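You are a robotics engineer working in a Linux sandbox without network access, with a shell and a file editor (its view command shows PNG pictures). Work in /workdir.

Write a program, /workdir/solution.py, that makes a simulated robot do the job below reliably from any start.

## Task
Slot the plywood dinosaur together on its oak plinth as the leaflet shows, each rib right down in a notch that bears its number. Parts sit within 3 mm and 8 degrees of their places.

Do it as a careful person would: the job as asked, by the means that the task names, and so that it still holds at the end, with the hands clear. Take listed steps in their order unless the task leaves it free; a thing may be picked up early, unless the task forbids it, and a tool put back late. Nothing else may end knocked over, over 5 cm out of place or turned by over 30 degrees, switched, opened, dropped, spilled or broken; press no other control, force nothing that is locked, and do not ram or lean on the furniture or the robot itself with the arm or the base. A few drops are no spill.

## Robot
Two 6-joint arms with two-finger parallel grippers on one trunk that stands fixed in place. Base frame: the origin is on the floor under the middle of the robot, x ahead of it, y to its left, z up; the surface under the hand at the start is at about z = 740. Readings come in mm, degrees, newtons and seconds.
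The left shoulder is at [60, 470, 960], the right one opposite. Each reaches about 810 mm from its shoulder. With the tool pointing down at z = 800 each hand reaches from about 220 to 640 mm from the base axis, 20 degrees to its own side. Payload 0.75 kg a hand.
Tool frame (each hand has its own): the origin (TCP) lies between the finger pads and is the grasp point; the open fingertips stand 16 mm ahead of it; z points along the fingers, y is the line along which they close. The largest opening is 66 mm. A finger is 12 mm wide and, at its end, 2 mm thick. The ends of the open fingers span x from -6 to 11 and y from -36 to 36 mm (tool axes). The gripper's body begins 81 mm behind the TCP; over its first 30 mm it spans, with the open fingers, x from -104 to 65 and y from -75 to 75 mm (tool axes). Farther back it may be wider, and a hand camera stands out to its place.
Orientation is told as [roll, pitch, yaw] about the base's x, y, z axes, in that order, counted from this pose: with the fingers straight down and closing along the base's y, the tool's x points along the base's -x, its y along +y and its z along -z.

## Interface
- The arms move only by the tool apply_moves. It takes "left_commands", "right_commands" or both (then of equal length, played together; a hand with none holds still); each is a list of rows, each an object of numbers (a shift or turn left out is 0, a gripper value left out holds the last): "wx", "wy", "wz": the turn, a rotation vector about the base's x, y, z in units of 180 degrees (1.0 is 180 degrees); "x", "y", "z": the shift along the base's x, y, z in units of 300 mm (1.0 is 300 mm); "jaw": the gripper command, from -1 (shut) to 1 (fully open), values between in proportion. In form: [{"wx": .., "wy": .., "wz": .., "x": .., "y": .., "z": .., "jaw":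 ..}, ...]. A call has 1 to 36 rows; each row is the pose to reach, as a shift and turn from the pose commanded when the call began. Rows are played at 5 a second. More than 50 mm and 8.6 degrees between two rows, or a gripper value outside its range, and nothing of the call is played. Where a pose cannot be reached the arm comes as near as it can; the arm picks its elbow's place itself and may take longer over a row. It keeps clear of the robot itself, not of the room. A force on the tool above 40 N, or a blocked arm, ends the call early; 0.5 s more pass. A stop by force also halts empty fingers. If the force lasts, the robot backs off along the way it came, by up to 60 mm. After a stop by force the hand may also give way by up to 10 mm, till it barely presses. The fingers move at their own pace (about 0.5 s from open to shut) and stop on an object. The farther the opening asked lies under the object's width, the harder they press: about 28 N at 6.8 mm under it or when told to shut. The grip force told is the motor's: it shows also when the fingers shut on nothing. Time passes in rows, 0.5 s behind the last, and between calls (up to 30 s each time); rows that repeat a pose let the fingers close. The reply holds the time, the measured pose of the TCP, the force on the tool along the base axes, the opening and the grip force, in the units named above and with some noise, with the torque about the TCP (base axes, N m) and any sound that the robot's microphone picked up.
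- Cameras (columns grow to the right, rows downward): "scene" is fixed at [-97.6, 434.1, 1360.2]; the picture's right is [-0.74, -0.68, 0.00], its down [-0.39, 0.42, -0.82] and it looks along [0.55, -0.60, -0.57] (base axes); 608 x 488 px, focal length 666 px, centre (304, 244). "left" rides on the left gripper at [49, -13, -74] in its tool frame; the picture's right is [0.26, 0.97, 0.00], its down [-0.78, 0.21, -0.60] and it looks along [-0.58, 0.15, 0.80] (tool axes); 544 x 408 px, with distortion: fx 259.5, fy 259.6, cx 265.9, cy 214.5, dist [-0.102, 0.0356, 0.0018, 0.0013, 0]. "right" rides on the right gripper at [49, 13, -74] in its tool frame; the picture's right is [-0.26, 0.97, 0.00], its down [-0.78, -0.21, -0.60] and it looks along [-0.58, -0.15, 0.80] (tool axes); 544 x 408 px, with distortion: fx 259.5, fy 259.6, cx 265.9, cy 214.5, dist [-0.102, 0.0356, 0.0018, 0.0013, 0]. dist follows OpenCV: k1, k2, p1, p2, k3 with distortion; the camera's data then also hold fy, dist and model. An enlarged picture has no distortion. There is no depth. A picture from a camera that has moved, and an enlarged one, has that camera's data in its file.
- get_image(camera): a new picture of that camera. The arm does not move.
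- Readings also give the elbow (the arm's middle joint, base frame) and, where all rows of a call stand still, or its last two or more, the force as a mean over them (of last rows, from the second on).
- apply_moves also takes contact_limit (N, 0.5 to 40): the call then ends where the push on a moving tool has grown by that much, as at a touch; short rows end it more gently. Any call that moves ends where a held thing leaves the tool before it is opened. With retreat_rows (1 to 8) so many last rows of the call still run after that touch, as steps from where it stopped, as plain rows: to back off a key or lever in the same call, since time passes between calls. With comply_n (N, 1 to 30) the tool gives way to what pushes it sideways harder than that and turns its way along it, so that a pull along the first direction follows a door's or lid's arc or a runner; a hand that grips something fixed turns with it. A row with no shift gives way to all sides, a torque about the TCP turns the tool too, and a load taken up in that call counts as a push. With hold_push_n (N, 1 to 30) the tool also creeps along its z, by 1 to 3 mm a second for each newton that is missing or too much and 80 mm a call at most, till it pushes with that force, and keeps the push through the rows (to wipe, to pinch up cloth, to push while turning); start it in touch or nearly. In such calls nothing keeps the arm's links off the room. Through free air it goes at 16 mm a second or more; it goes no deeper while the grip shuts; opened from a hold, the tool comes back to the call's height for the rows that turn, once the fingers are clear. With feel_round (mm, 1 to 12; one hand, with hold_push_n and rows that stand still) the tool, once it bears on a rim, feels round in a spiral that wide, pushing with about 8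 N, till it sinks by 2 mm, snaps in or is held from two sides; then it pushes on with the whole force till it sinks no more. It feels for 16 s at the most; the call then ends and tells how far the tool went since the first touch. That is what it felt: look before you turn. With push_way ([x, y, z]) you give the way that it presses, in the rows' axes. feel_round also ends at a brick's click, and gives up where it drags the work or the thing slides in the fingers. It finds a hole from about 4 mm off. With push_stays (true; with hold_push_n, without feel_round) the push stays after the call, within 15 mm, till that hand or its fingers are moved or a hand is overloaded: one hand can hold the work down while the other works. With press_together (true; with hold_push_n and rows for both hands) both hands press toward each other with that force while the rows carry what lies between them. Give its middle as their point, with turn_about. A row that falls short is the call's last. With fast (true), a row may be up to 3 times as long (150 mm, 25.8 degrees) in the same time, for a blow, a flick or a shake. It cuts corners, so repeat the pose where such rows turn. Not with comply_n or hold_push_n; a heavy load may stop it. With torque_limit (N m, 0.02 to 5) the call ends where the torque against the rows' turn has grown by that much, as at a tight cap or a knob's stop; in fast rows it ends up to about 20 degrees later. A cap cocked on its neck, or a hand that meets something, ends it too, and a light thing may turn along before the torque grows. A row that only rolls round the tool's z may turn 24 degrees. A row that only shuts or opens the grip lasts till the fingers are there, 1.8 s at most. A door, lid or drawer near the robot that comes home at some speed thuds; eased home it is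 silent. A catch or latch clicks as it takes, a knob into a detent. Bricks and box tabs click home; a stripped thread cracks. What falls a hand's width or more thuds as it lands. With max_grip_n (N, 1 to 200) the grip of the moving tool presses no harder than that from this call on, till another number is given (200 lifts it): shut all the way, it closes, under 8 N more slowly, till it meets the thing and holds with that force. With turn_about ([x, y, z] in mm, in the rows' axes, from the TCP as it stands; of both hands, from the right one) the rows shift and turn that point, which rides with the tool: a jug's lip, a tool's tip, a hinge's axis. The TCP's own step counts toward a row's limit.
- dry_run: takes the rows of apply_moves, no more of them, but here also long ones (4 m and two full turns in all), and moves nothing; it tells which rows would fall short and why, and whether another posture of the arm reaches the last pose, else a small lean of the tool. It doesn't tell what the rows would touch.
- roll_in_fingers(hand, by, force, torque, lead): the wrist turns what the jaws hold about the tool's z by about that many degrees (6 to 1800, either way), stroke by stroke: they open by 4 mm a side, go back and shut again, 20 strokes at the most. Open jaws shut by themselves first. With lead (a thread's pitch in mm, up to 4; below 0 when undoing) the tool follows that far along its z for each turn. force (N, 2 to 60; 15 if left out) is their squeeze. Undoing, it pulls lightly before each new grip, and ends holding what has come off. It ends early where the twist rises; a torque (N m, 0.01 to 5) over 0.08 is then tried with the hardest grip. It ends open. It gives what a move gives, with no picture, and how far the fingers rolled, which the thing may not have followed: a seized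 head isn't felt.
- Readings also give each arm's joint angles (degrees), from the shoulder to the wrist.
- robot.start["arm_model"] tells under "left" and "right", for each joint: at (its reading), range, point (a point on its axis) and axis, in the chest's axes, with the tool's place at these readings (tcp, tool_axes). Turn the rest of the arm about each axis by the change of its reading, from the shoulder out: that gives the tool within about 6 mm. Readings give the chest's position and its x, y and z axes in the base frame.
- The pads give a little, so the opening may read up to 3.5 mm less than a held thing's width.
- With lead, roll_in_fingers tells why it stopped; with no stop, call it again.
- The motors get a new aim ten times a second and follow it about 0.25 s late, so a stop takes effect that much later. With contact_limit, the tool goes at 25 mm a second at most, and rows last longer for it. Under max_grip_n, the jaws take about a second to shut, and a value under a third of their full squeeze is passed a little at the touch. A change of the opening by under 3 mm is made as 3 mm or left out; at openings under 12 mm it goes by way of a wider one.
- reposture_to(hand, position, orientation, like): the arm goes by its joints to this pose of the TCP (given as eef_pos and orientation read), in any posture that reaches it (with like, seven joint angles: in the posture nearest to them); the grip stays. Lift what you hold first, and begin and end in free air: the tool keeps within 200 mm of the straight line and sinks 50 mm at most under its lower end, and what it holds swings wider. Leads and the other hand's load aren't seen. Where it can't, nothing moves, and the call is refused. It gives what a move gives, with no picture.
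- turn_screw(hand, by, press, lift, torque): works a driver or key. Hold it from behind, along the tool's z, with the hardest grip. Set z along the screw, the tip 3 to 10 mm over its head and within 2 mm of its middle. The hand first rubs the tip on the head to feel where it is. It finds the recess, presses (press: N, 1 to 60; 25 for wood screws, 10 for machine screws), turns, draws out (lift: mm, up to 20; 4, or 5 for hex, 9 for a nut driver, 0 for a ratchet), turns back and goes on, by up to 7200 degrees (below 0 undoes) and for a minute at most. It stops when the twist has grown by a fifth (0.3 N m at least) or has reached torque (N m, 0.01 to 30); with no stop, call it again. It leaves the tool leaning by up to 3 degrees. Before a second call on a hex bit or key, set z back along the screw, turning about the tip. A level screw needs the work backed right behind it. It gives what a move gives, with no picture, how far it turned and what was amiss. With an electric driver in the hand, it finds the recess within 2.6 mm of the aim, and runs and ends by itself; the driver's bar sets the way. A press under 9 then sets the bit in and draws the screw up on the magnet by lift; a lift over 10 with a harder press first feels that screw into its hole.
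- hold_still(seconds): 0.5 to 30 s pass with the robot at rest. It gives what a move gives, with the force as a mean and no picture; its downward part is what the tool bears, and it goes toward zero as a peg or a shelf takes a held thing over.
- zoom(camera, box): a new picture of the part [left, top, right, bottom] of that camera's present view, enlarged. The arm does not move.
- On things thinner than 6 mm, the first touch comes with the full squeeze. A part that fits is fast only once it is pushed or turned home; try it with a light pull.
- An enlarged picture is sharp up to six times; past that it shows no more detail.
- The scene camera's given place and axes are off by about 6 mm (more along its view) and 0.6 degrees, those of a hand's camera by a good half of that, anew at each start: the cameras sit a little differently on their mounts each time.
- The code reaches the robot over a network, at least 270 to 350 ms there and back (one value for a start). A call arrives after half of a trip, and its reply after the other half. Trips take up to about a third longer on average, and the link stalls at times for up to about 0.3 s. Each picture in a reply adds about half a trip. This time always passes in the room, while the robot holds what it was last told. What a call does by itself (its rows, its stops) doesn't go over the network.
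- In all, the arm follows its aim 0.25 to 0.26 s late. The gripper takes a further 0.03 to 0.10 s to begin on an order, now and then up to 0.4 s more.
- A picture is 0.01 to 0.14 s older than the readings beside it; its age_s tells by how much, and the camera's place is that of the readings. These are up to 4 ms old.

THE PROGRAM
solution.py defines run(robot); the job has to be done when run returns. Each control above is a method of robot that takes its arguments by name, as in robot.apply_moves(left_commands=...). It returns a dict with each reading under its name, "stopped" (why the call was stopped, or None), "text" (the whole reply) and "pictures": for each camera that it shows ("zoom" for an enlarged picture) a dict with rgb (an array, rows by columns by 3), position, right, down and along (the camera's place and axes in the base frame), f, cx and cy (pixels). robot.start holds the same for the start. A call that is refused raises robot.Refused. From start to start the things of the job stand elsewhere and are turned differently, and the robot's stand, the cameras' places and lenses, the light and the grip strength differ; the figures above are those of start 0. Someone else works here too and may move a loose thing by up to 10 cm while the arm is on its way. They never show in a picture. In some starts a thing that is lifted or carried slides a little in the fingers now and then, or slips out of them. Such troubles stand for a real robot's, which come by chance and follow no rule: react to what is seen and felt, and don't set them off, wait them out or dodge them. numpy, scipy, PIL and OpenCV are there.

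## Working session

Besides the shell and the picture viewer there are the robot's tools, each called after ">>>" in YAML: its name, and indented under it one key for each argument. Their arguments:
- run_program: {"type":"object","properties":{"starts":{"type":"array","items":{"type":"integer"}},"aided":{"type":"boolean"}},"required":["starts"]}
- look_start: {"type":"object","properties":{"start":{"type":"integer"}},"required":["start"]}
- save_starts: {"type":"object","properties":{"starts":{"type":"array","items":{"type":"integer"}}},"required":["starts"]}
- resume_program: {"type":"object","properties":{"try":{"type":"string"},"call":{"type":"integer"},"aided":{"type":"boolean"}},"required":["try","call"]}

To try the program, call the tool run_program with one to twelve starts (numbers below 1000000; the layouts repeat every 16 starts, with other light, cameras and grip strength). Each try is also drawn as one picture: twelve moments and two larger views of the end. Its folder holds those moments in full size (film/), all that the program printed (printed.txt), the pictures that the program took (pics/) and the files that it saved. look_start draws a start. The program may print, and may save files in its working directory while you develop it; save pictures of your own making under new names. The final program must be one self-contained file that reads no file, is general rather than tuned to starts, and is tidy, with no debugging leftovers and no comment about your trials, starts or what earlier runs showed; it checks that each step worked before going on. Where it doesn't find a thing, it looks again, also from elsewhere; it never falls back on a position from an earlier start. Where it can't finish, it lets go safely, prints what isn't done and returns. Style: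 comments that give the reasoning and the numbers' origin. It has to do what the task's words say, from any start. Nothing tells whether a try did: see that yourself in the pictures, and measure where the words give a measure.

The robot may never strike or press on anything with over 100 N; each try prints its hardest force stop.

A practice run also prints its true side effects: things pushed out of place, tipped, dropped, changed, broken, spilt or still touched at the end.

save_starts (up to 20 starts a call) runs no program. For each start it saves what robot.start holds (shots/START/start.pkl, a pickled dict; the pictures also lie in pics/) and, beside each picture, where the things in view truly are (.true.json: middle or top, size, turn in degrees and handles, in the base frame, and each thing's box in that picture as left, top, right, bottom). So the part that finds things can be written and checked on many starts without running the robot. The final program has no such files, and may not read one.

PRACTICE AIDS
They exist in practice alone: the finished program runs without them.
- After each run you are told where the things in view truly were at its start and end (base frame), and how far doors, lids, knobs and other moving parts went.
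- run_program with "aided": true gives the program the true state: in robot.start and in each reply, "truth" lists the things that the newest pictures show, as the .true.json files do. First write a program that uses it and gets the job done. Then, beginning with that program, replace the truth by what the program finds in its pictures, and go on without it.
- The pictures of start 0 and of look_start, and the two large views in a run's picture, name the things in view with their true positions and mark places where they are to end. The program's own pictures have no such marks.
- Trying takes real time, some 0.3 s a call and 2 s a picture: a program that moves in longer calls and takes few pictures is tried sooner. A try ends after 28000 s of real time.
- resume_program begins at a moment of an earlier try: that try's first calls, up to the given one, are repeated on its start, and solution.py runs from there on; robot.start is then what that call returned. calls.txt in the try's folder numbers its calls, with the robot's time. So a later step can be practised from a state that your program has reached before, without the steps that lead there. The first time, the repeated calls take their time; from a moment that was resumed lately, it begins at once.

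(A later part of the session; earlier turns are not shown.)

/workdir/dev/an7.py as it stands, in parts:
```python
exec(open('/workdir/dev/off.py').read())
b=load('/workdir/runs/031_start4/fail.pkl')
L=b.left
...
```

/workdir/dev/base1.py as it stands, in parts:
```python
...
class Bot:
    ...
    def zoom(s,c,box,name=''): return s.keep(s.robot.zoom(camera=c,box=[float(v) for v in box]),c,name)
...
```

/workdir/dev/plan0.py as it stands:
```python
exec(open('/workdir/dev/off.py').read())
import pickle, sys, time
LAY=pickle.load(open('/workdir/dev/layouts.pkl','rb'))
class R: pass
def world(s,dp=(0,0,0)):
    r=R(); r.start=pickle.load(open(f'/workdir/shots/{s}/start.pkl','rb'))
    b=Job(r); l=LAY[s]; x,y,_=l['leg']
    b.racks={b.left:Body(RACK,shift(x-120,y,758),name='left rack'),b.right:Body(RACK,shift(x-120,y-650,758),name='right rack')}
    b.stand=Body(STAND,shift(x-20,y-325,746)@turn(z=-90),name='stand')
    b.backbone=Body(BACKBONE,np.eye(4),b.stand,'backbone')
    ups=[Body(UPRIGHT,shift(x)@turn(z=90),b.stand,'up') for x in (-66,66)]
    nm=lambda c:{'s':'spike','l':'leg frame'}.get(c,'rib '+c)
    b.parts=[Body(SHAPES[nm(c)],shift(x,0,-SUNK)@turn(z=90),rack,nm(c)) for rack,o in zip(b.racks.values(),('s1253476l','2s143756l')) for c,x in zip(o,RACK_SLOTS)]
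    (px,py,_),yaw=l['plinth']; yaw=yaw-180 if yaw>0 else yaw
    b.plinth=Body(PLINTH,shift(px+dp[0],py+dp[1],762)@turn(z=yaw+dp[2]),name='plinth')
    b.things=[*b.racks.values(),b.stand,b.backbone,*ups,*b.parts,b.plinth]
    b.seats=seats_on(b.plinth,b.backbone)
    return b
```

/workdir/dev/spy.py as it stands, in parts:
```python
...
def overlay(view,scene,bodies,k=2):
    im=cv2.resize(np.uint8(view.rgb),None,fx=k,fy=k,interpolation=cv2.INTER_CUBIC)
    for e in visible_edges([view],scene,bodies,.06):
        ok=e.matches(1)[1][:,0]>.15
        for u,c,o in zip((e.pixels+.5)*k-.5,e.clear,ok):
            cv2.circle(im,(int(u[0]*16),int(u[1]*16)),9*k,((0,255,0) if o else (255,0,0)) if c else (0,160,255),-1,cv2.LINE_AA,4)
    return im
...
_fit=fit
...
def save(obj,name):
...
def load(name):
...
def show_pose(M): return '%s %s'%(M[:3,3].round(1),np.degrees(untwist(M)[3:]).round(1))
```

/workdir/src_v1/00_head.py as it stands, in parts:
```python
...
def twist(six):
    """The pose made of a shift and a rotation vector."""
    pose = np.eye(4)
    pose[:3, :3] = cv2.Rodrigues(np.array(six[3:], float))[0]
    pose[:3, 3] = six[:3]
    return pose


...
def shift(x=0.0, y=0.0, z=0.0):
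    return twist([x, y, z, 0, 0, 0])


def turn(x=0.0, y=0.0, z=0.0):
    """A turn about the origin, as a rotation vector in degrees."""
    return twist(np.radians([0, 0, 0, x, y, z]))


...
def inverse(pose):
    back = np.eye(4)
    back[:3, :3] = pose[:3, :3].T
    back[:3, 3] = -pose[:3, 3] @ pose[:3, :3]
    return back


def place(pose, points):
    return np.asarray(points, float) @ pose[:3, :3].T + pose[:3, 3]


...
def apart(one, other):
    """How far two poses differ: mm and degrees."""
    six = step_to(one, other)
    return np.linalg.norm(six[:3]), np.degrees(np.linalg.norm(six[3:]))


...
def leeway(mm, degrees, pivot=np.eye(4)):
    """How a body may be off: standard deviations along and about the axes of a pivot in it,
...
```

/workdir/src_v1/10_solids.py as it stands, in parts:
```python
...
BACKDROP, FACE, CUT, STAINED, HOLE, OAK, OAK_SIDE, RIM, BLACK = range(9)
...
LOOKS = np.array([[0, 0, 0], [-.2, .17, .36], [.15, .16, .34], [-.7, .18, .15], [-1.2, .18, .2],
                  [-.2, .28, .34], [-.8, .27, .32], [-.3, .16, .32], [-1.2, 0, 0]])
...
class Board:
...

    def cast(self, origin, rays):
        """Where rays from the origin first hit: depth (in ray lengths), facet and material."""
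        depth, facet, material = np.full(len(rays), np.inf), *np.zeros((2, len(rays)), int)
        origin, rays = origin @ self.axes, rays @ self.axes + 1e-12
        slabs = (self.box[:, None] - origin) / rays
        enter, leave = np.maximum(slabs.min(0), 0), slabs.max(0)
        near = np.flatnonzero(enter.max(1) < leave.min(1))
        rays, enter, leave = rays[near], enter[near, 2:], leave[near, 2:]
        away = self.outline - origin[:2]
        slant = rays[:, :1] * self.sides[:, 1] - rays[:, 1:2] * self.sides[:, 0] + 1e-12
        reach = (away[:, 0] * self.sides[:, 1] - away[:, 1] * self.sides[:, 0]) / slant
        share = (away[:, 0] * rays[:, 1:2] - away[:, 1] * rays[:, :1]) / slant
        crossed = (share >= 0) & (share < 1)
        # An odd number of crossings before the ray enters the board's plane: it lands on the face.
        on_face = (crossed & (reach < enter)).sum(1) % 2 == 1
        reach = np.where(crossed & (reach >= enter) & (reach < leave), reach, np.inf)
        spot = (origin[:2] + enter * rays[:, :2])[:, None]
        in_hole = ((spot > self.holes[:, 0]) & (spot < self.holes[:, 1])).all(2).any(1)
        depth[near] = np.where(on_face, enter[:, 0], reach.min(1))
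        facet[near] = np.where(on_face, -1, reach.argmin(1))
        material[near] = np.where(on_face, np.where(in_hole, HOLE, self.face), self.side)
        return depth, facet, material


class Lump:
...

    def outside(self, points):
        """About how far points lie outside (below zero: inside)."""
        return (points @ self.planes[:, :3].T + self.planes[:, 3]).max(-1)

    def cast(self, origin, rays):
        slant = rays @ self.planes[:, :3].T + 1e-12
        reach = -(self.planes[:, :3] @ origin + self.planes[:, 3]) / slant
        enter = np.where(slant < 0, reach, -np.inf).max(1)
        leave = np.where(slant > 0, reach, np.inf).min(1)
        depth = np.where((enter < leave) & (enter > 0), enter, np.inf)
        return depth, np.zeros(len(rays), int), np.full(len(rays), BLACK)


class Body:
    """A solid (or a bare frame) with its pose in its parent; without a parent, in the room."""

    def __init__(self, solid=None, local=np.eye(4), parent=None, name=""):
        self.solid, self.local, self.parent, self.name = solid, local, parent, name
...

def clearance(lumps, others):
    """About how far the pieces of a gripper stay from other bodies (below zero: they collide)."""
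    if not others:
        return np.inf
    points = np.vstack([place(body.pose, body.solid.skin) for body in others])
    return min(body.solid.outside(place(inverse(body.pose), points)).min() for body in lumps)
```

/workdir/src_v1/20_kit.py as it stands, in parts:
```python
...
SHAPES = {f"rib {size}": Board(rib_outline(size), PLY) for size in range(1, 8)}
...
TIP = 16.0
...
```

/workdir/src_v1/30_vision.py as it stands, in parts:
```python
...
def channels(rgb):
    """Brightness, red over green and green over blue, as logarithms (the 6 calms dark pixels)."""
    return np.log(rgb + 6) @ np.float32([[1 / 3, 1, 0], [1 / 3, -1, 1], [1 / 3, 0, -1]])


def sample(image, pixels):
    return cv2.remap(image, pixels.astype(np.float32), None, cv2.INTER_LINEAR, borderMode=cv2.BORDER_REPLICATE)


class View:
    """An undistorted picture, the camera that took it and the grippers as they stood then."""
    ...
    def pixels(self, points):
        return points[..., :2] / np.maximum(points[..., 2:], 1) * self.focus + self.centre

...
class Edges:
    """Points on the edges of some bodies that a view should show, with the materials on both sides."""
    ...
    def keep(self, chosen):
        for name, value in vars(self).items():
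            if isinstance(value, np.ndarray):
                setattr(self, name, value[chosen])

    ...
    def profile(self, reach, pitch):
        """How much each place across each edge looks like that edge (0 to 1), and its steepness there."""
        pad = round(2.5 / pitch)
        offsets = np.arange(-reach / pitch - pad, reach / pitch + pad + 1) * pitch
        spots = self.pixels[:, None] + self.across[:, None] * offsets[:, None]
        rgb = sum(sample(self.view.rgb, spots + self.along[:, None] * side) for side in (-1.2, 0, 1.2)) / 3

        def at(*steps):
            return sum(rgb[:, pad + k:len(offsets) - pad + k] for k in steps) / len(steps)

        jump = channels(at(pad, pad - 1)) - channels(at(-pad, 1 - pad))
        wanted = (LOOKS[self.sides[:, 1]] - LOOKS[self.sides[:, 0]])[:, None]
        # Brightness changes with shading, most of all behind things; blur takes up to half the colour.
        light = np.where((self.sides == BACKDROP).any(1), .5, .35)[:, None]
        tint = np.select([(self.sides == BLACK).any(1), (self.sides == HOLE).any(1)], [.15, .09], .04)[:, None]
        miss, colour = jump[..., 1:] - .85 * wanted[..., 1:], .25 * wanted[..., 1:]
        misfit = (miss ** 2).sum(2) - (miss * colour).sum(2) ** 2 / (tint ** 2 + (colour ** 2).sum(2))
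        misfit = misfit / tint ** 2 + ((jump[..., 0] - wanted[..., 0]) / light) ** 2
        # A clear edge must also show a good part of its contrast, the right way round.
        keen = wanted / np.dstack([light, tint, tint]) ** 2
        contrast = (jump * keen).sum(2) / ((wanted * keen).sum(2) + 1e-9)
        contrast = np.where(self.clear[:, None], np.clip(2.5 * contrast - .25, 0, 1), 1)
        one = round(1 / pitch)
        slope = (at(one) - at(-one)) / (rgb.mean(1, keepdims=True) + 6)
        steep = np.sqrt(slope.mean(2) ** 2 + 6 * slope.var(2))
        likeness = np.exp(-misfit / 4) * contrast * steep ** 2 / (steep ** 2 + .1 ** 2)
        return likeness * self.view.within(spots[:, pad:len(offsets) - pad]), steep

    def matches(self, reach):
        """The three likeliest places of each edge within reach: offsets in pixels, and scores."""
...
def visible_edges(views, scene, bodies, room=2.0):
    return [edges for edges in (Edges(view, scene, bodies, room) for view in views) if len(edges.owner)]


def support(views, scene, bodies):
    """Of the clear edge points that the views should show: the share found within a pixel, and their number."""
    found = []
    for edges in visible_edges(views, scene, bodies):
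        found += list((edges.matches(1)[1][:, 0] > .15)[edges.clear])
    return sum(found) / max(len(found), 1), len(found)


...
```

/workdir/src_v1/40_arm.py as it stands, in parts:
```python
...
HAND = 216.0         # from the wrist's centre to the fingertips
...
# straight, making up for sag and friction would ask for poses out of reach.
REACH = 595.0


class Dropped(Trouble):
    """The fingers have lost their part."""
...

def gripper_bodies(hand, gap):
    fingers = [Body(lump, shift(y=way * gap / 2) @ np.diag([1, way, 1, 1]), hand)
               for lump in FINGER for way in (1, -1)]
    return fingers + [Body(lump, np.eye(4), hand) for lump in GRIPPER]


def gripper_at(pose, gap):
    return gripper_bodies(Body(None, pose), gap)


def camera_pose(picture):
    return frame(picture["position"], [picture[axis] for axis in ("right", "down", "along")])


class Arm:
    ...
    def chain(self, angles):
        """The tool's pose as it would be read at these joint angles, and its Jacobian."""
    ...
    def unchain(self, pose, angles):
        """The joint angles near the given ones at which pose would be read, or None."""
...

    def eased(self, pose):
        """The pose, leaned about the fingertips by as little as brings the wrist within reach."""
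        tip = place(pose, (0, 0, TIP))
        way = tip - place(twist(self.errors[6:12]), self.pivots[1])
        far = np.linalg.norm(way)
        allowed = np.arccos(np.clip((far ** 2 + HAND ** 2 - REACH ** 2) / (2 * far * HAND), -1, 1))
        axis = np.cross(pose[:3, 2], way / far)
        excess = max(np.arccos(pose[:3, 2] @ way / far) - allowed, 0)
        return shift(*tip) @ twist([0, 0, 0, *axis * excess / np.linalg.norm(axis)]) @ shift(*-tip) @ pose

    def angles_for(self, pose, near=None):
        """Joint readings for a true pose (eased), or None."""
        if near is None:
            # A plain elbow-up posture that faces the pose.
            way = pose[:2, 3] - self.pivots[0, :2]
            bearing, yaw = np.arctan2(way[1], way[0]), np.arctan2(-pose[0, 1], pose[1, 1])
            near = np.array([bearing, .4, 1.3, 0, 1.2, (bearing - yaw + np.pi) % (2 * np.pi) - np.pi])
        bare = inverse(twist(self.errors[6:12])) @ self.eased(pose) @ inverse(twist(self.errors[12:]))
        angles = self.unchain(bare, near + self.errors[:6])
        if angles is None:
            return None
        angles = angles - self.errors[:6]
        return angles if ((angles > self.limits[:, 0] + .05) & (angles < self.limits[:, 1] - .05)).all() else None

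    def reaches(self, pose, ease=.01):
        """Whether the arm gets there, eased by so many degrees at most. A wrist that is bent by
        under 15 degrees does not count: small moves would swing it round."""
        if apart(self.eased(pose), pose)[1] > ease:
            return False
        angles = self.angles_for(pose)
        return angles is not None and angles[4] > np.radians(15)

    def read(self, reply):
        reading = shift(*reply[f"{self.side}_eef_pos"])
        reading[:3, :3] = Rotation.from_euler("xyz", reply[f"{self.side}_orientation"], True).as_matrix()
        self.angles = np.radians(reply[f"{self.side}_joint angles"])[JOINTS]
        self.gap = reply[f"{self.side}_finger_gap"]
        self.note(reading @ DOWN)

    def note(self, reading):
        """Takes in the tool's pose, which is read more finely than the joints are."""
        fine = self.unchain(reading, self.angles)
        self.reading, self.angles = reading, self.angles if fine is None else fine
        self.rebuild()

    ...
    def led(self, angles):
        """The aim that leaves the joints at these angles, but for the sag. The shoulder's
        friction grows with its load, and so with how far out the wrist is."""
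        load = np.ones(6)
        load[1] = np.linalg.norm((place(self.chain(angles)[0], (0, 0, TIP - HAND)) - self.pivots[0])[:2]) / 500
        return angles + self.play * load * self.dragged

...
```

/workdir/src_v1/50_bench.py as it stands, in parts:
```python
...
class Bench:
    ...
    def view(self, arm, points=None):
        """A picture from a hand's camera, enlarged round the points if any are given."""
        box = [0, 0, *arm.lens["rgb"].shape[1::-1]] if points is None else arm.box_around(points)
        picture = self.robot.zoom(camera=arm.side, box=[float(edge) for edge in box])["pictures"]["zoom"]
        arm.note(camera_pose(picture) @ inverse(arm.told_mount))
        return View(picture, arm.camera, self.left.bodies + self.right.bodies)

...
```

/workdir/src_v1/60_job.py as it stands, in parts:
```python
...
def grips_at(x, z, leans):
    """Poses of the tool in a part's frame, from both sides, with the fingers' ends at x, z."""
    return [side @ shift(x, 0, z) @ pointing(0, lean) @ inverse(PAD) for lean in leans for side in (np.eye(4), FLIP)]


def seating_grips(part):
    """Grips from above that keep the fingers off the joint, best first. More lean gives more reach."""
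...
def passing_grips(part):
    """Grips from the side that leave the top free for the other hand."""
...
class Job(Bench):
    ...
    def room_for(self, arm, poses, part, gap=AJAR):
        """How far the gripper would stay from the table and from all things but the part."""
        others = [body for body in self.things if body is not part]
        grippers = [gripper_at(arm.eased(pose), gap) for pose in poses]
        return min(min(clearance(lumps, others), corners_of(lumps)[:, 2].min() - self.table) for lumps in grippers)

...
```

```bash
cd /workdir && cat > dev/an8.py <<'E'
exec(open('/workdir/dev/off.py').read())
import json,re,pickle
from PIL import Image
DRAW=False
cases=[]
for run in ('031_start1','031_start3','031_start4'):
    zs=[int(l.split()[0]) for l in open(f'runs/{run}/calls.txt') if 'zoom' in l]
    pics=sorted(glob.glob(f'runs/{run}/pics/*zoom.png'))
    log=open(f'runs/{run}/log.txt').read()
    for m in re.finditer(r'=== seat (\d+) (.*)\n  fit\d+@(\d+) S',log):
        k,n=int(m[1]),int(m[3])
        b=load(f'runs/{run}/s{k}.pkl'); f=pics[zs.index(n)]
        p=json.load(open(f[:-3]+'json')); p['rgb']=np.array(Image.open(f).convert('RGB'))
        seat=b.seats[k]
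        if k==2: arm,part=b.right,b.backbone
        else: arm,part=min([(arm, part) for arm, rack in b.racks.items() for part in b.parts if part.name == seat.name and part.parent is rack], key=lambda pair: apart(pair[1].pose, seat.pose)[0])
        rd=camera_pose(p)@inverse(arm.told_mount)
        arm.gap=13; arm.angles=arm.angles_for(rd); arm.note(rd)
        v=View(p,arm.camera,arm.bodies)
        _fit([v],b.things,[part],{part:leeway((2.5, 1.2, .8), (1.5, .5, .5))},search=True)
        cases.append((run,k,v,b.things,part))
save(cases,'/tmp/cases.pkl')
sup=[support([v],t,[p])[0] for _,_,v,t,p in cases]
print(np.sort(sup))
o=np.argsort(sup)[:6]
ims=[overlay(cases[i][2],cases[i][3],[cases[i][4]],1)[:408,:544] for i in o]
cv2.imwrite('/tmp/m.png',np.vstack([np.hstack(ims[:3]),np.hstack(ims[3:])])[...,::-1])
E
python3 dev/an8.py
```

```text
Traceback (most recent call last):
  File "/workdir/dev/an8.py", line 18, in <module>
    arm.gap=13; arm.angles=arm.angles_for(rd); arm.note(rd)
                                               ~~~~~~~~^^^^
  File "<string>", line 654, in note
  File "<string>", line 602, in unchain
  File "<string>", line 589, in chain
TypeError: unsupported operand type(s) for -: 'NoneType' and 'float'
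```

View /tmp/m.png

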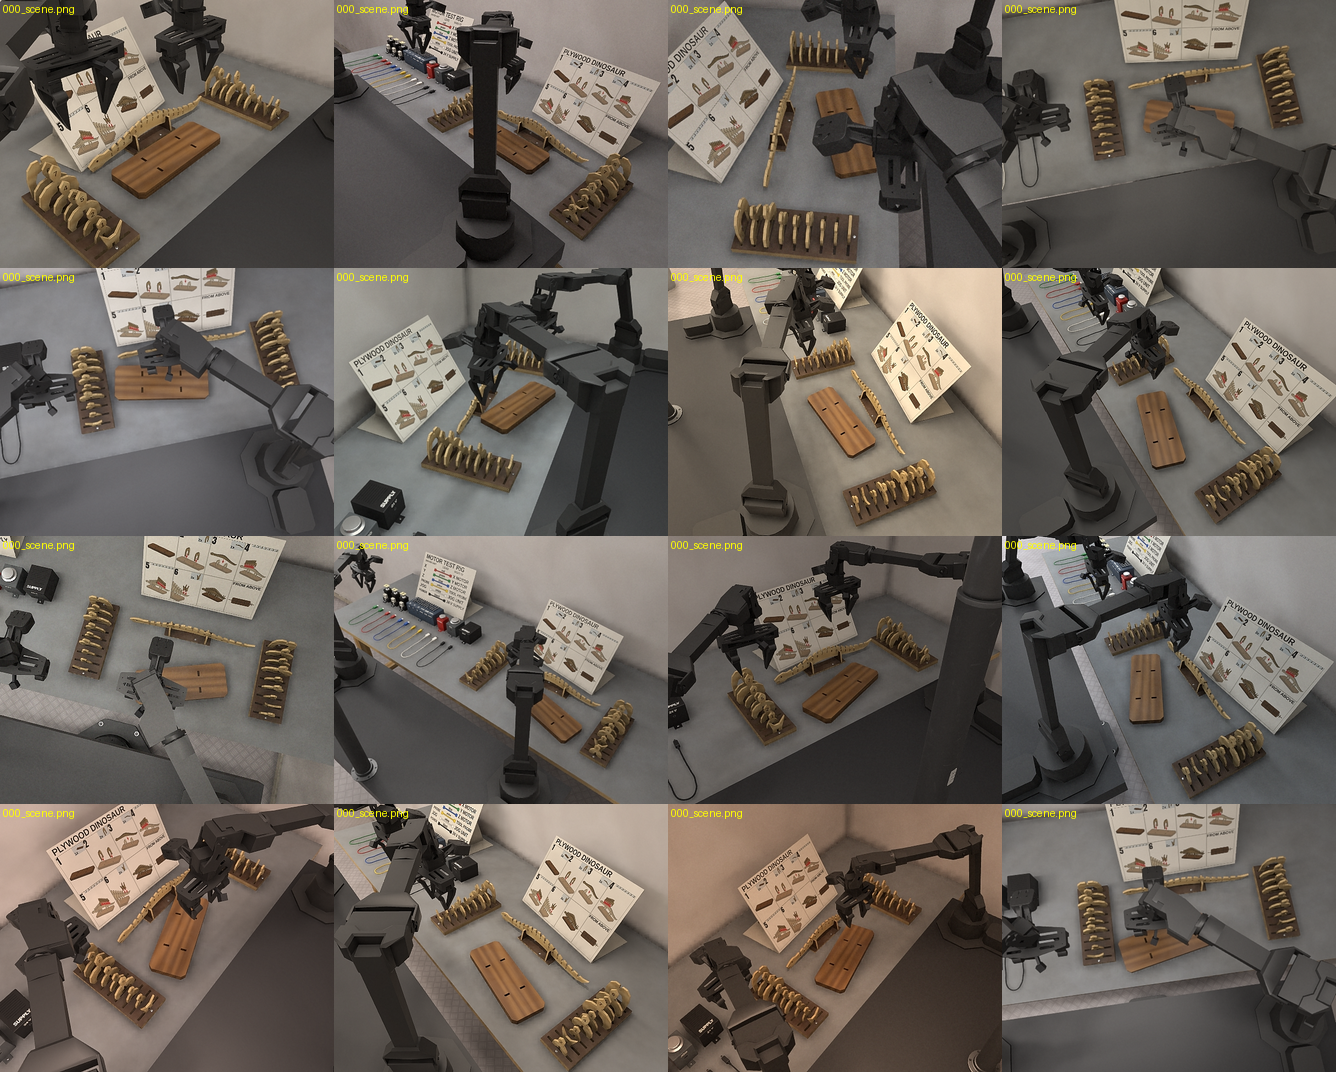

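```bash
cd /workdir && cat > dev/an9.py <<'E'
exec(open('/workdir/dev/plan0.py').read())
b=world(2); L=b.left
print(np.degrees(L.zero)); print(L.pivots.round(1)); print(L.axes.round(2)); print(L.tool.round(2))
print(show_pose(L.chain(np.zeros(6))[0])); print(L.chain(np.zeros(6))[0].round(2)); print(L.chain(np.zeros(6))[1].round(2))
for b in (b,load('runs/031_start2/fail.pkl'),world(9)):
  L=b.left; part=b.parts[8]
  for g in passing_grips(part)[1::2]:
    for back in (0,45):
        pose=part.pose@g@shift(z=-back); a=L.angles_for(pose)
        print(back,round(apart(L.eased(pose),pose)[1],1),None if a is None else np.degrees(a).round(),b.room_for(L,[pose],part))
E
python3 dev/an9.py
```

```text
[ 61.13  22.36  57.29   0.06 101.19  61.05]
[[  59.9  470.   912. ]
 [  59.9  470.   960. ]
 [ 141.6  321.8 1214.8]
 [ 236.6  149.5 1250.7]
 [ 284.1   63.4 1268.7]
 [ 283.2   64.7 1164. ]]
[[ 0.    0.   -1.  ]
 [ 0.88  0.48  0.  ]
 [ 0.88  0.48  0.  ]
 [-0.47  0.86 -0.18]
 [ 0.88  0.48 -0.  ]
 [ 0.01 -0.01  1.  ]]
[[  -1.      0.     -0.01  282.5 ]
 [   0.      1.      0.01   65.8 ]
 [   0.01    0.01   -1.   1069.  ]
 [   0.      0.      0.      1.  ]]
[ 119.4  469.9 1759.7] [-0. -0. -0.]
[[   1.      0.     -0.    119.44]
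 [  -0.      1.      0.    469.94]
 [   0.     -0.      1.   1759.71]
 [   0.      0.      0.      1.  ]]
[[ -0.06 799.71 499.69  -0.07 199.72  -0.07]
 [-59.54  -0.05  -0.03   0.05  -0.03   0.06]
 [ -0.   -59.54   0.03  -0.     0.02  -0.  ]
 [  0.     0.     0.     0.     0.     0.  ]
 [  0.     1.     1.     0.     1.    -0.  ]
 [ -1.     0.    -0.    -1.    -0.    -1.  ]]
0 0.0 None 15.372222795369442
45 0.0 [  20.   64.   55.   86.   65. -115.] 33.50797223286267
0 0.0 [ 26.  67.  41.  65.  59. -93.] 16.93293015457733
45 0.0 [ 23.  59.  51.  66.  61. -98.] 42.19910716658188
0 0.0 None 15.372222795369431
45 0.0 [  21.   65.   54.   83.   66. -113.] 33.50797223286267
0 0.0 None 16.9329301545771
45 0.0 [ 24.  60.  50.  63.  61. -96.] 42.19910716658194
0 4.1 None 14.457604056572983
45 0.3 None 33.36127965041851
0 4.9 None 15.942895467631953
45 1.2 None 41.379261841158154
```

```bash
cd /workdir && python3 - <<'E'
import re
p='src/10_solids.py'; s=open(p).read()
s=s.replace('''    def cast(self, origin, rays):
        """Where rays from the origin first hit''','''    def outside(self, points):
        """About how far points lie outside (below zero: inside)."""
        points = points @ self.axes
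        beyond = np.maximum(self.box[0] - points, points - self.box[1])
        far = beyond.max(1)
        near = np.flatnonzero(far < 15)
        away = points[near, None, :2] - self.outline
        share = np.clip((away * self.sides).sum(2) / (self.sides ** 2).sum(1), 0, 1)
        rim = np.linalg.norm(away - share[..., None] * self.sides, axis=2).min(1)
        # A point is within the outline if an odd number of sides pass on its right.
        share = away[..., 1] / (self.sides[:, 1] + 1e-12)
        inside = ((share >= 0) & (share < 1) & (away[..., 0] < share * self.sides[:, 0])).sum(1) % 2 == 1
        far[near] = np.maximum(np.where(inside, -rim, rim), beyond[near, 2])
        return far

    def cast(self, origin, rays):
        """Where rays from the origin first hit''')
s=s.replace('''def clearance(lumps, others):
    """About how far the pieces of a gripper stay from other bodies (below zero: they collide)."""''','''def clearance(bodies, others):
    """About how far some bodies stay from others (below zero: they collide)."""''').replace("min() for body in lumps)","min() for body in bodies)")
open(p,'w').write(s)
E
cat > dev/plan2.py <<'E'
exec(open('/workdir/dev/plan0.py').read())
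for s in range(16):
    b=world(s); bb=b.backbone; seat=b.seats[2]; bb.parent,bb.local=seat.parent,seat.local
    r=[]
    for p in b.parts:
        if 'leg' in p.name: continue
        c=[clearance([Body(p.solid,shift(z=h)@p.pose)],[bb]) for h in range(0,100,5)]
        if min(c)<15: r.append((p.parent.name[0],p.name,round(c[0],1),round(min(c),1)))
    print(s,r,'plinth-rack %.0f'%clearance([b.plinth],list(b.racks.values())+[b.stand]), 'spike-seat',min(round(clearance([Body(SHAPES['spike'],q.pose)],[p for p in b.parts if 'spike' in p.name])) for q in b.seats[-2:]))
E
python3 dev/plan2.py
```

```text
0 [] plinth-rack 20 spike-seat 130
1 [] plinth-rack 22 spike-seat 133
2 [] plinth-rack 67 spike-seat 74
3 [] plinth-rack 50 spike-seat 114
4 [('l', 'rib 3', np.float64(15.5), np.float64(11.7)), ('l', 'rib 4', np.float64(13.8), np.float64(3.3))] plinth-rack 15 spike-seat 191
5 [] plinth-rack 12 spike-seat 80
6 [] plinth-rack 41 spike-seat 82
7 [] plinth-rack 81 spike-seat 82
8 [] plinth-rack 67 spike-seat 69
9 [('r', 'rib 2', np.float64(15.8), np.float64(10.0)), ('r', 'spike', np.float64(19.9), np.float64(11.4))] plinth-rack 27 spike-seat 41
10 [] plinth-rack 36 spike-seat 113
11 [] plinth-rack 39 spike-seat 120
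12 [] plinth-rack 3 spike-seat 142
13 [] plinth-rack 55 spike-seat 56
14 [] plinth-rack 21 spike-seat 109
15 [('l', 'spike', np.float64(14.6), np.float64(14.6))] plinth-rack 15 spike-seat 179
```

```bash
cd /workdir && cat > dev/plan3.py <<'E'
exec(open('/workdir/dev/plan0.py').read())
def gap(a,b): return min(clearance(gripper_at(b@shift(z=-k),20),gripper_at(a,20)) for k in (0,20,45))
for name,spot in (('rib 1',(-8.55,21)),('rib 2',(-11.3,26)),('rib 4',(-16.8,36)),('rib 7',(-25,51)),('leg frame',(-24,72)),('spike',(-14,33))):
    p=Body(SHAPES[name],name=name); print(name)
    for lean in (30,40,50,60,70):
        a=grips_at(*spot,(lean,))[0]
        print('  ',lean,[round(gap(a,g)) for g in seating_grips(p)],[round(gap(a,g)) for g in passing_grips(p)])
E
python3 dev/plan3.py
```

```text
rib 1
   30 [-27, -28, -33, -22, -28, -28, -30, -13] [-21, 2, -19, 11]
   40 [-31, -18, -30, -18, -32, -32, -31, 10] [-20, 10, -21, 11]
   50 [-33, -22, -33, 2, -20, -19, -26, 14] [-33, 10, -20, 12]
   60 [-26, -8, -25, 15, -8, -22, -31, 18] [-33, 11, -33, 12]
   70 [-9, 14, -28, 19, 0, -18, -29, 18] [-33, 11, -34, 13]
rib 2
   30 [-25, -26, -31, -19, -24, -24, -32, -8] [-21, 7, -19, 16]
   40 [-31, -23, -27, -15, -32, -29, -32, 13] [-20, 15, -21, 17]
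   50 [-29, -20, -29, 6, -17, -18, -29, 17] [-33, 15, -20, 17]
   60 [-23, -3, -26, 19, -10, -19, -27, 23] [-33, 15, -33, 17]
   70 [-7, 19, -27, 24, 1, -13, -29, 23] [-33, 16, -34, 18]
rib 4
   30 [-22, -19, -27, -19, -24, -24, -27, -2] [-21, 16, -19, 25]
   40 [-24, -23, -24, -9, -26, -24, -31, 19] [-20, 24, -21, 27]
   50 [-31, -14, -31, 14, -10, -23, -28, 26] [-33, 24, -20, 27]
   60 [-16, 5, -32, 27, -4, -20, -30, 32] [-33, 25, -33, 28]
   70 [-10, 28, -23, 33, 7, -5, -24, 32] [-33, 25, -34, 28]
rib 7
   30 [-18, -16, -32, -13, -30, -31, -32, 12] [-21, 31, -19, 41]
   40 [-24, -20, -20, 5, -16, -15, -27, 29] [-20, 38, -21, 42]
   50 [-21, -5, -24, 29, -7, -17, -28, 36] [-33, 39, -20, 43]
   60 [-9, 17, -28, 40, -7, -12, -29, 45] [-33, 39, -33, 43]
   70 [-4, 42, -10, 46, 16, 5, -30, 46] [-33, 40, -33, 44]
leg frame
   30 [-30, -29, -30, -33, -28, -20, -29, -17] [-18, 39, -20, 30]
   40 [-21, -30, -29, -22, -31, -20, -33, -2] [-21, 41, -20, 36]
   50 [-10, -23, -32, -20, -31, -14, -31, 16] [-21, 42, -29, 38]
   60 [0, -22, -8, -21, -29, 6, -33, 16] [-27, 42, -31, 38]
   70 [17, -18, -5, -2, -21, 17, -31, 16] [-30, 43, -30, 39]
spike
   30 [-25, -22, -20, -9, -33, -22] [-21, 12, -19, 20]
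   40 [-30, -21, -33, 9, -28, -22] [-20, 19, -21, 22]
   50 [-26, -1, -33, 19, -29, -15] [-33, 20, -20, 22]
   60 [-31, 20, -33, 19, -30, -9] [-34, 20, -33, 23]
   70 [-32, 22, -28, 20, -16, 14] [-33, 20, -34, 23]
```

```bash
cd /workdir && python3 - <<'E'
p='src/40_arm.py'; s=open(p).read()
s=s.replace('''REACH = 595.0
''','''REACH = 595.0
UPPER_ARM, FOREARM = 306.0, 300.0
CRANK = 11.2         # degrees by which the upper arm stands ahead of the shoulder's reading
''')
s=s.replace('''def gripper_bodies(hand, gap):''','''def drawn_in(pose, centre, radius):
    """The tool's pose, leaned about the fingertips by as little as brings the wrist within a sphere."""
    tip = place(pose, (0, 0, TIP))
    far = np.linalg.norm(tip - centre)
    way = (tip - centre) / far
    allowed = np.arccos(np.clip((far ** 2 + HAND ** 2 - radius ** 2) / (2 * far * HAND), -1, 1))
    axis = np.cross(pose[:3, 2], way)
    excess = max(np.arccos(pose[:3, 2] @ way) - allowed, 0)
    return shift(*tip) @ twist([0, 0, 0, *axis * excess / np.linalg.norm(axis)]) @ shift(*-tip) @ pose


def wrist_of(pose):
    return place(pose, (0, 0, TIP - HAND))


def gripper_bodies(hand, gap):''')
a=s.index('    def eased(self, pose):'); b=s.index('    def angles_for')
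s=s[:a]+'''    def eased(self, pose):
        """The pose, leaned by as little as brings the wrist within reach: of the shoulder and, low
        over the table, of the elbow, which the shoulder lets down only so far (less 2 degrees)."""
        base = twist(self.errors[6:12])
        pose = inverse(base) @ pose
        pose = drawn_in(pose, self.pivots[1], REACH)
        pitch = self.limits[1, 1] + self.errors[1] + np.radians(CRANK - 2)
        for _ in range(3):
            way = (wrist_of(pose) - self.pivots[1])[:2]
            elbow = self.pivots[1] + UPPER_ARM * np.r_[np.sin(pitch) * way / np.linalg.norm(way), np.cos(pitch)]
            if wrist_of(pose)[2] < elbow[2]:
                pose = drawn_in(pose, elbow, FOREARM)
        return base @ pose

'''+s[b:]
s=s.replace("(angles > self.limits[:, 0] + .05) & (angles < self.limits[:, 1] - .05)","(angles > self.limits[:, 0] + .02) & (angles < self.limits[:, 1] - .02)")
s=s.replace("np.linalg.norm((place(self.chain(angles)[0], (0, 0, TIP - HAND)) - self.pivots[0])[:2]) / 500","np.linalg.norm((wrist_of(self.chain(angles)[0]) - self.pivots[0])[:2]) / 500")
open(p,'w').write(s)
E
python3 dev/an9.py | tail -12; python3 dev/an8.py && echo ok
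```

```text
0 1.9 [  25.   68.   48.   86.   60. -112.] 15.0259147124811
45 0.0 [  20.   64.   55.   86.   65. -115.] 33.50797223286267
0 0.0 [ 26.  67.  41.  65.  59. -93.] 16.93293015457733
45 0.0 [ 23.  59.  51.  66.  61. -98.] 42.19910716658188
0 2.5 [  26.   68.   48.   83.   59. -110.] 14.903007788534872
45 0.0 [  21.   65.   54.   83.   66. -113.] 33.50797223286267
0 0.0 [ 27.  67.  39.  62.  60. -91.] 16.932930154577125
45 0.0 [ 24.  60.  50.  63.  61. -96.] 42.19910716658188
0 9.8 [  19.   68.   47.   85.   57. -112.] 13.559860332850874
45 4.8 [  14.   68.   45.   81.   66. -110.] 32.88076875214014
0 6.7 [ 21.  68.  38.  65.  58. -95.] 15.466128171734784
45 1.4 [ 16.  68.  34.  62.  69. -92.] 41.26627352292036Traceback (most recent call last):
  File "/workdir/dev/an8.py", line 18, in <module>
    arm.gap=13; arm.angles=arm.angles_for(rd); arm.note(rd)
                                               ~~~~~~~~^^^^
  File "<string>", line 690, in note
  File "<string>", line 634, in unchain
  File "<string>", line 621, in chain
TypeError: unsupported operand type(s) for -: 'NoneType' and 'float'
```

```bash
cd /workdir && sed -i 's/        arm.gap=13; arm.angles=arm.angles_for(rd); arm.note(rd)/        a=arm.angles_for(rd)\n        if a is None:\n            for g in seating_grips(part)+passing_grips(part):\n                a=arm.angles_for(part.pose@g)\n                if a is not None and apart(arm.chain(a)[0],rd)[1]<12: break\n            print(run,k,np.degrees(a).round(),np.degrees(arm.unchain(rd,a)).round())\n        arm.gap=13; arm.angles=a; arm.note(rd)/' dev/an8.py && python3 dev/an8.py && echo ok
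```

```text
031_start3 3 [  27.   35.  133.  106.   54. -168.] [  18.   27.  138.   95.   58. -162.]
031_start3 4 [  29.   25.  126.   88.   41. -143.] [  17.   30.  132.   92.   55. -160.]
031_start3 5 [  25.   30.  114.   76.   43. -131.] [  14.   34.  119.   83.   56. -149.]
031_start3 6 [  23.   32.  107.   71.   46. -125.] [  12.   36.  112.   79.   57. -143.]
031_start3 7 [  27.   24.  120.   78.   42. -131.] [  14.   29.  127.   85.   55. -152.]
031_start3 8 [  20.   37.   92.   62.   51. -114.] [  10.   41.   98.   72.   60. -133.]
031_start3 9 [  22.   32.   99.   64.   49. -116.] [  10.   37.  106.   74.   60. -138.]
[0.51 0.54 0.55 0.57 0.57 0.57 0.59 0.62 0.62 0.62 0.62 0.63 0.64 0.66 0.67 0.71 0.72 0.72 0.73 0.75 0.75 0.78 0.78 0.78 0.78 0.79 0.81 0.81 0.84 0.84 0.86 0.86 0.9  0.9  0.91 0.91 0.92 0.92 0.93
 0.94]
ok
```

```bash
cd /workdir && python3 - <<'E'
p='src/40_arm.py'; s=open(p).read()
a=s.index('    def angles_for'); b=s.index('    def reaches')
s=s[:a]+'''    def angles_for(self, pose, near=None):
        """Joint readings for a true pose (eased), or None."""
        pose = self.eased(pose)
        if near is None:
            # A plain elbow-up posture that faces the pose.
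            way = (wrist_of(pose) - self.pivots[0])[:2]
            bearing, yaw = np.arctan2(way[1], way[0]), np.arctan2(-pose[0, 1], pose[1, 1])
            near = np.array([bearing, .4, 1.3, 0, 1.2, bearing - yaw])
        bare = inverse(twist(self.errors[6:12])) @ pose @ inverse(twist(self.errors[12:]))
        angles = self.unchain(bare, near + self.errors[:6])
        if angles is None:
            return None
        angles = (angles - self.errors[:6] + np.pi) % (2 * np.pi) - np.pi
        return angles if ((angles > self.limits[:, 0] + .02) & (angles < self.limits[:, 1] - .02)).all() else None

'''+s[b:]
open(p,'w').write(s)
E
python3 dev/an8.py && echo ok
```

```text
[0.51 0.54 0.55 0.57 0.57 0.59 0.62 0.62 0.62 0.62 0.63 0.64 0.66 0.66 0.67 0.71 0.72 0.72 0.73 0.75 0.75 0.75 0.78 0.78 0.78 0.79 0.81 0.81 0.84 0.84 0.86 0.86 0.9  0.9  0.91 0.91 0.92 0.92 0.93
 0.94]
ok
```

View /tmp/m.png

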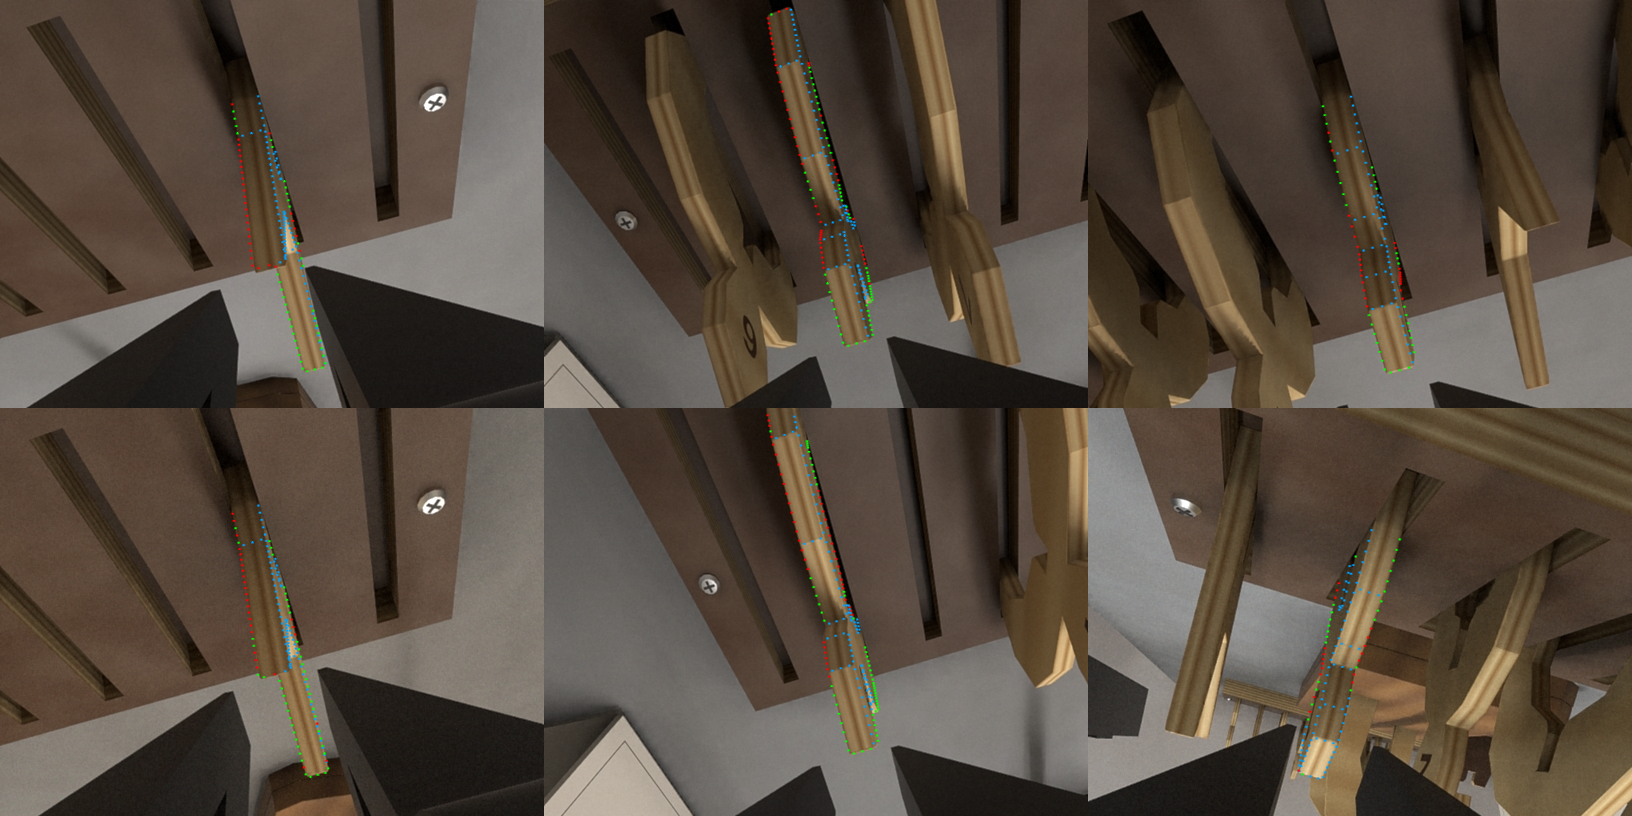

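```bash
cd /workdir && cat > dev/an10.py <<'E'
exec(open('/workdir/dev/off.py').read())
cases=load('/tmp/cases.pkl')
import collections
D=collections.defaultdict(list)
N='BACK FACE CUT STAIN HOLE OAK OAKS RIM BLACK'.split()
for run,k,v,t,p in cases:
    for e in visible_edges([v],t,[p]):
        e.keep(e.clear)
        def at(o): return sum(sample(v.rgb,(e.pixels+e.across*o+e.along*s)[:,None])[:,0] for s in (-1.2,0,1.2))/3
        j=channels((at(2.5)+at(2))/2)-channels((at(-2.5)+at(-2))/2)
        like,steep=e.profile(1.5,.5); ok=e.matches(1)[1][:,0]>.15
        for (a,b),x,s,l,o in zip(e.sides,j,steep.max(1),like.max(1),ok):
            if a in (FACE,CUT): a,b,x=b,a,-x
            D[a,b].append([*x,s,l,o])
for (a,b),x in sorted(D.items()):
    x=np.array(x)
    if len(x)>20: print(N[a],N[b],len(x),'want',LOOKS[b]-LOOKS[a],'med',np.median(x,0),'sd',x.std(0)[:3],'like>.15 %.2f ok %.2f'%((x[:,4]>.15).mean(),x[:,5].mean()))
E
python3 dev/an10.py
```

```text
BACK FACE 618 want [-0.2   0.17  0.36] med [-0.3   0.14  0.3   0.4   0.83  1.  ] sd [0.25 0.03 0.03] like>.15 1.00 ok 0.99
BACK CUT 853 want [0.15 0.16 0.34] med [-0.01  0.14  0.28  0.35  0.77  1.  ] sd [0.3  0.05 0.05] like>.15 0.99 ok 0.95
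STAIN FACE 272 want [ 0.5  -0.01  0.21] med [ 0.53 -0.04  0.12  0.52  0.38  1.  ] sd [0.37 0.05 0.06] like>.15 0.86 ok 0.79
STAIN CUT 1047 want [ 0.85 -0.02  0.19] med [ 0.66 -0.02  0.14  0.5   0.56  1.  ] sd [0.43 0.06 0.1 ] like>.15 0.80 ok 0.63
HOLE FACE 494 want [ 1.   -0.01  0.16] med [ 1.24 -0.07  0.06  1.    0.6   1.  ] sd [0.77 0.12 0.17] like>.15 0.84 ok 0.55
HOLE CUT 27 want [ 1.35 -0.02  0.14] med [ 1.34 -0.05  0.05  0.92  0.34  0.  ] sd [0.63 0.1  0.14] like>.15 0.70 ok 0.48
OAK FACE 47 want [ 0.   -0.11  0.02] med [ 0.02 -0.07  0.06  0.19  0.43  1.  ] sd [0.31 0.03 0.05] like>.15 0.89 ok 0.81
OAK CUT 40 want [ 0.35 -0.12  0.  ] med [ 0.29 -0.07  0.06  0.44  0.68  1.  ] sd [0.38 0.04 0.06] like>.15 0.88 ok 0.65
OAKS FACE 76 want [ 0.6  -0.1   0.04] med [ 0.52 -0.13 -0.06  0.57  0.12  0.  ] sd [0.29 0.05 0.09] like>.15 0.47 ok 0.41
OAKS CUT 52 want [ 0.95 -0.11  0.02] med [ 0.89 -0.13 -0.09  0.67  0.52  0.  ] sd [0.2  0.03 0.07] like>.15 0.87 ok 0.40
RIM CUT 46 want [0.45 0.   0.02] med [ 0.5  -0.02 -0.    0.45  0.66  1.  ] sd [0.17 0.03 0.05] like>.15 0.96 ok 0.91
```

```bash
cd /workdir && python3 - <<'E'
p='src/30_vision.py'; s=open(p).read()
s=s.replace('''    """Of the clear edge points that the views should show: the share found within a pixel, and their number."""
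    found = []
    for edges in visible_edges(views, scene, bodies):
        found += list((edges.matches(1)[1][:, 0] > .15)[edges.clear])
''','''    """Of the clear edge points that the views should show: the share that is found, and their number.
    Found means within a pixel or, in close-ups, within 0.5 mm, the thickness of the outer ply."""
    found = []
    for edges in visible_edges(views, scene, bodies):
        offsets, scores = edges.matches(4)
        allowed = np.maximum(1.25, .5 * edges.view.focus / edges.points[:, 2:])
        found += list(((np.abs(offsets) <= allowed) & (scores > .15)).any(1)[edges.clear])
''')
open(p,'w').write(s)
E
cat > dev/an11.py <<'E'
exec(open('/workdir/dev/off.py').read())
cases=load('/tmp/cases.pkl')
S=[];F=[];G=[]
for run,k,v,t,p in cases:
    l=p.local
    _fit([v],t,[p],{p:leeway((2.5, 1.2, .8), (1.5, .5, .5))},search=True); S.append(support([v],t,[p])[0])
    for out,d in ((F,shift(y=15)),(F,shift(y=-15)),(G,turn(y=25)@shift(z=12))):
        p.local=l@d; _fit([v],t,[p],{p:leeway((2.5, 1.2, .8), (1.5, .5, .5))},search=True); out.append(support([v],t,[p])[0])
    p.local=l
print(np.sort(S)[:14],np.median(S)); print(np.sort(F)[-14:]); print(np.sort(G)[-14:])
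E
python3 dev/an11.py; sed -i 's/light = np.where((self.sides == BACKDROP).any(1), .5, .35)\[:, None\]/light = np.where(np.isin(self.sides, (BACKDROP, FACE, CUT)).any(1), .5, .35)[:, None]/' src/30_vision.py;  python3 dev/an11.py
```

```text
[0.53 0.54 0.55 0.55 0.59 0.6  0.61 0.62 0.63 0.64 0.64 0.68 0.71 0.71] 0.763261480787254
[0.08 0.09 0.09 0.1  0.1  0.1  0.1  0.12 0.13 0.13 0.14 0.16 0.19 0.2 ]
[0.43 0.43 0.44 0.48 0.5  0.51 0.51 0.51 0.52 0.53 0.53 0.53 0.54 0.55]
[0.57 0.59 0.61 0.64 0.66 0.66 0.67 0.68 0.68 0.7  0.71 0.71 0.73 0.73] 0.7894664842681258
[0.09 0.1  0.1  0.11 0.12 0.12 0.13 0.13 0.14 0.14 0.16 0.2  0.23 0.43]
[0.44 0.44 0.46 0.47 0.49 0.51 0.52 0.53 0.53 0.54 0.54 0.57 0.58 0.63]
```

```bash
cd /workdir && cat > dev/an12.py <<'E'
exec(open('/workdir/dev/off.py').read())
cases=load('/tmp/cases.pkl')
sup=[support([v],t,[p])[0] for _,_,v,t,p in cases]
for i in np.argsort(sup)[:4]:
    run,k,v,t,p=cases[i]; e=Edges(v,t,[p]); e.keep(e.clear)
    o,s=e.matches(4); bad=np.flatnonzero(~((np.abs(o)<=2.5)&(s>.15)).any(1))
    print(run,k,p.name,sup[i],'px/mm %.1f'%(v.focus/e.points[:,2].mean()))
    for j in bad[::max(1,len(bad)//3)][:3]:
        pr=sample(v.rgb,(e.pixels[j]+e.across[j]*np.arange(-5,6,2.5)[:,None])[None])[0]
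        print('  ',e.sides[j],o[j].round(1),s[j].round(2),channels(pr).round(2).tolist())
E
python3 dev/an12.py | sed 's/0000[0-9]*//g; s/9999[0-9]*//g' | cut -c1-260
```

```text
031_start1 17 spike 0.5423728813559322 px/mm 4.3
   [3 1] [ 2.7 -4.5 -2.5] [0.54 0.   0.  ] [[4.5, 0.18, 0.15], [4.51, 0.17, 0.15], [4.51, 0.18, 0.25], [4.69, 0.18, 0.37], [4.94, 0.2, 0.37]]
   [3 2] [ 2.6  0.5 -2.8] [0.28 0.03 0.01] [[4.26, 0.17, 0.10], [4.17, 0.17, 0.11], [4.07, 0.2, 0.21], [4.01, 0.27, 0.4], [4.15, 0.21, 0.37]]
   [3 2] [ 3.6  1.  -4. ] [0.14 0.1  0.  ] [[4.4, 0.18, 0.15], [4.38, 0.21, 0.15], [4.32, 0.21, 0.20], [4.09, 0.28, 0.41], [4.30, 0.23, 0.37]]
031_start1 15 rib 6 0.6041666666666666 px/mm 3.6
   [4 1] [-0.4  1.4 -3.5] [0.1  0.08 0.  ] [[4.23, 0.15, 0.15], [3.49, 0.25, 0.51], [4.42, 0.20, 0.3], [4.51, 0.20, 0.4], [4.67, 0.18, 0.33]]
   [3 2] [-3.5 -3.  -2.5] [0. 0. 0.] [[3.16, 0.28, 0.33], [3.14, 0.36, 0.34], [4.05, 0.23, 0.34], [4.32, 0.21, 0.37], [4.38, 0.2, 0.37]]
   [3 2] [-0.1 -3.5 -2.5] [0. 0. 0.] [[3.35, 0.28, 0.31], [3.28, 0.3, 0.38], [4.30, 0.23, 0.36], [4.71, 0.20, 0.36], [4.80, 0.18, 0.34]]
031_start1 10 rib 1 0.6206896551724138 px/mm 4.5
   [4 1] [ 1.  -4.5 -2.5] [0.01 0.   0.  ] [[3.27, 0.3, 0.58], [3.38, 0.31, 0.50], [3.63, 0.27, 0.37], [4.46, 0.17, 0.28], [4.44, 0.17, 0.31]]
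   [4 1] [ 0.2 -4.5 -3.5] [0. 0. 0.] [[4.03, 0.18, 0.14], [2.65, 0.37, 0.58], [3.61, 0.23, 0.33], [4.19, 0.18, 0.31], [4.3, 0.18, 0.33]]
   [3 2] [ 3.   0.2 -3.5] [0.1  0.02 0.  ] [[4.17, 0.18, 0.15], [4.19, 0.18, 0.15], [4.15, 0.21, 0.20], [3.89, 0.25, 0.41], [4.03, 0.2, 0.37]]
031_start1 14 rib 5 0.64 px/mm 3.7
   [3 1] [-0.1 -3.5 -2.5] [0.03 0.   0.  ] [[4.40, 0.1, 0.05], [4.38, 0.09, 0.09], [4.0, 0.18, 0.18], [4.13, 0.18, 0.34], [4.51, 0.2, 0.36]]
   [3 2] [-4.5 -3.  -2.5] [0. 0. 0.] [[2.75, 0.31, 0.37], [2.80, 0.34, 0.34], [3.93, 0.23, 0.37], [4.19, 0.20, 0.37], [4.28, 0.2, 0.36]]
   [3 2] [-0.1 -3.5 -2.5] [0. 0. 0.] [[3.2, 0.28, 0.18], [3.11, 0.34, 0.37], [4.07, 0.23, 0.37], [4.53, 0.2, 0.34], [4.63, 0.18, 0.34]]
```

```bash
cd /workdir && python3 - <<'E'
p='src/30_vision.py'; s=open(p).read()
s=s.replace('''        # Brightness changes with shading, most of all behind things; blur takes up to half the colour.
''','''        # Brightness changes with shading, most of all on upright parts and behind them. Deep shade
        # takes on the colour of the wood around, and blur takes away up to half the colour.
''')
s=s.replace('''        misfit = (miss ** 2).sum(2) - (miss * colour).sum(2) ** 2 / (tint ** 2 + (colour ** 2).sum(2))
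        misfit = misfit / tint ** 2 + ((jump[..., 0] - wanted[..., 0]) / light) ** 2
''','''        doubt = tint ** 2 + (.08 * jump[..., 0] * (self.sides != BACKDROP).all(1)[:, None]) ** 2
        misfit = (miss ** 2).sum(2) - (miss * colour).sum(2) ** 2 / (doubt + (colour ** 2).sum(2))
        misfit = misfit / doubt + ((jump[..., 0] - wanted[..., 0]) / light) ** 2
''')
s=s.replace('''        keen = wanted / np.dstack([light, tint, tint]) ** 2
''','''        keen = wanted / np.dstack(np.broadcast_arrays(light ** 2, doubt, doubt))
''')
open(p,'w').write(s)
E
python3 dev/an11.py
```

```text
[0.6  0.68 0.69 0.74 0.8  0.8  0.81 0.82 0.83 0.83 0.83 0.84 0.84 0.86] 0.9007868207523974
[0.1  0.1  0.11 0.11 0.12 0.14 0.15 0.16 0.16 0.18 0.2  0.22 0.47 0.51]
[0.5  0.51 0.51 0.53 0.53 0.54 0.54 0.56 0.59 0.59 0.62 0.63 0.64 0.69]
```

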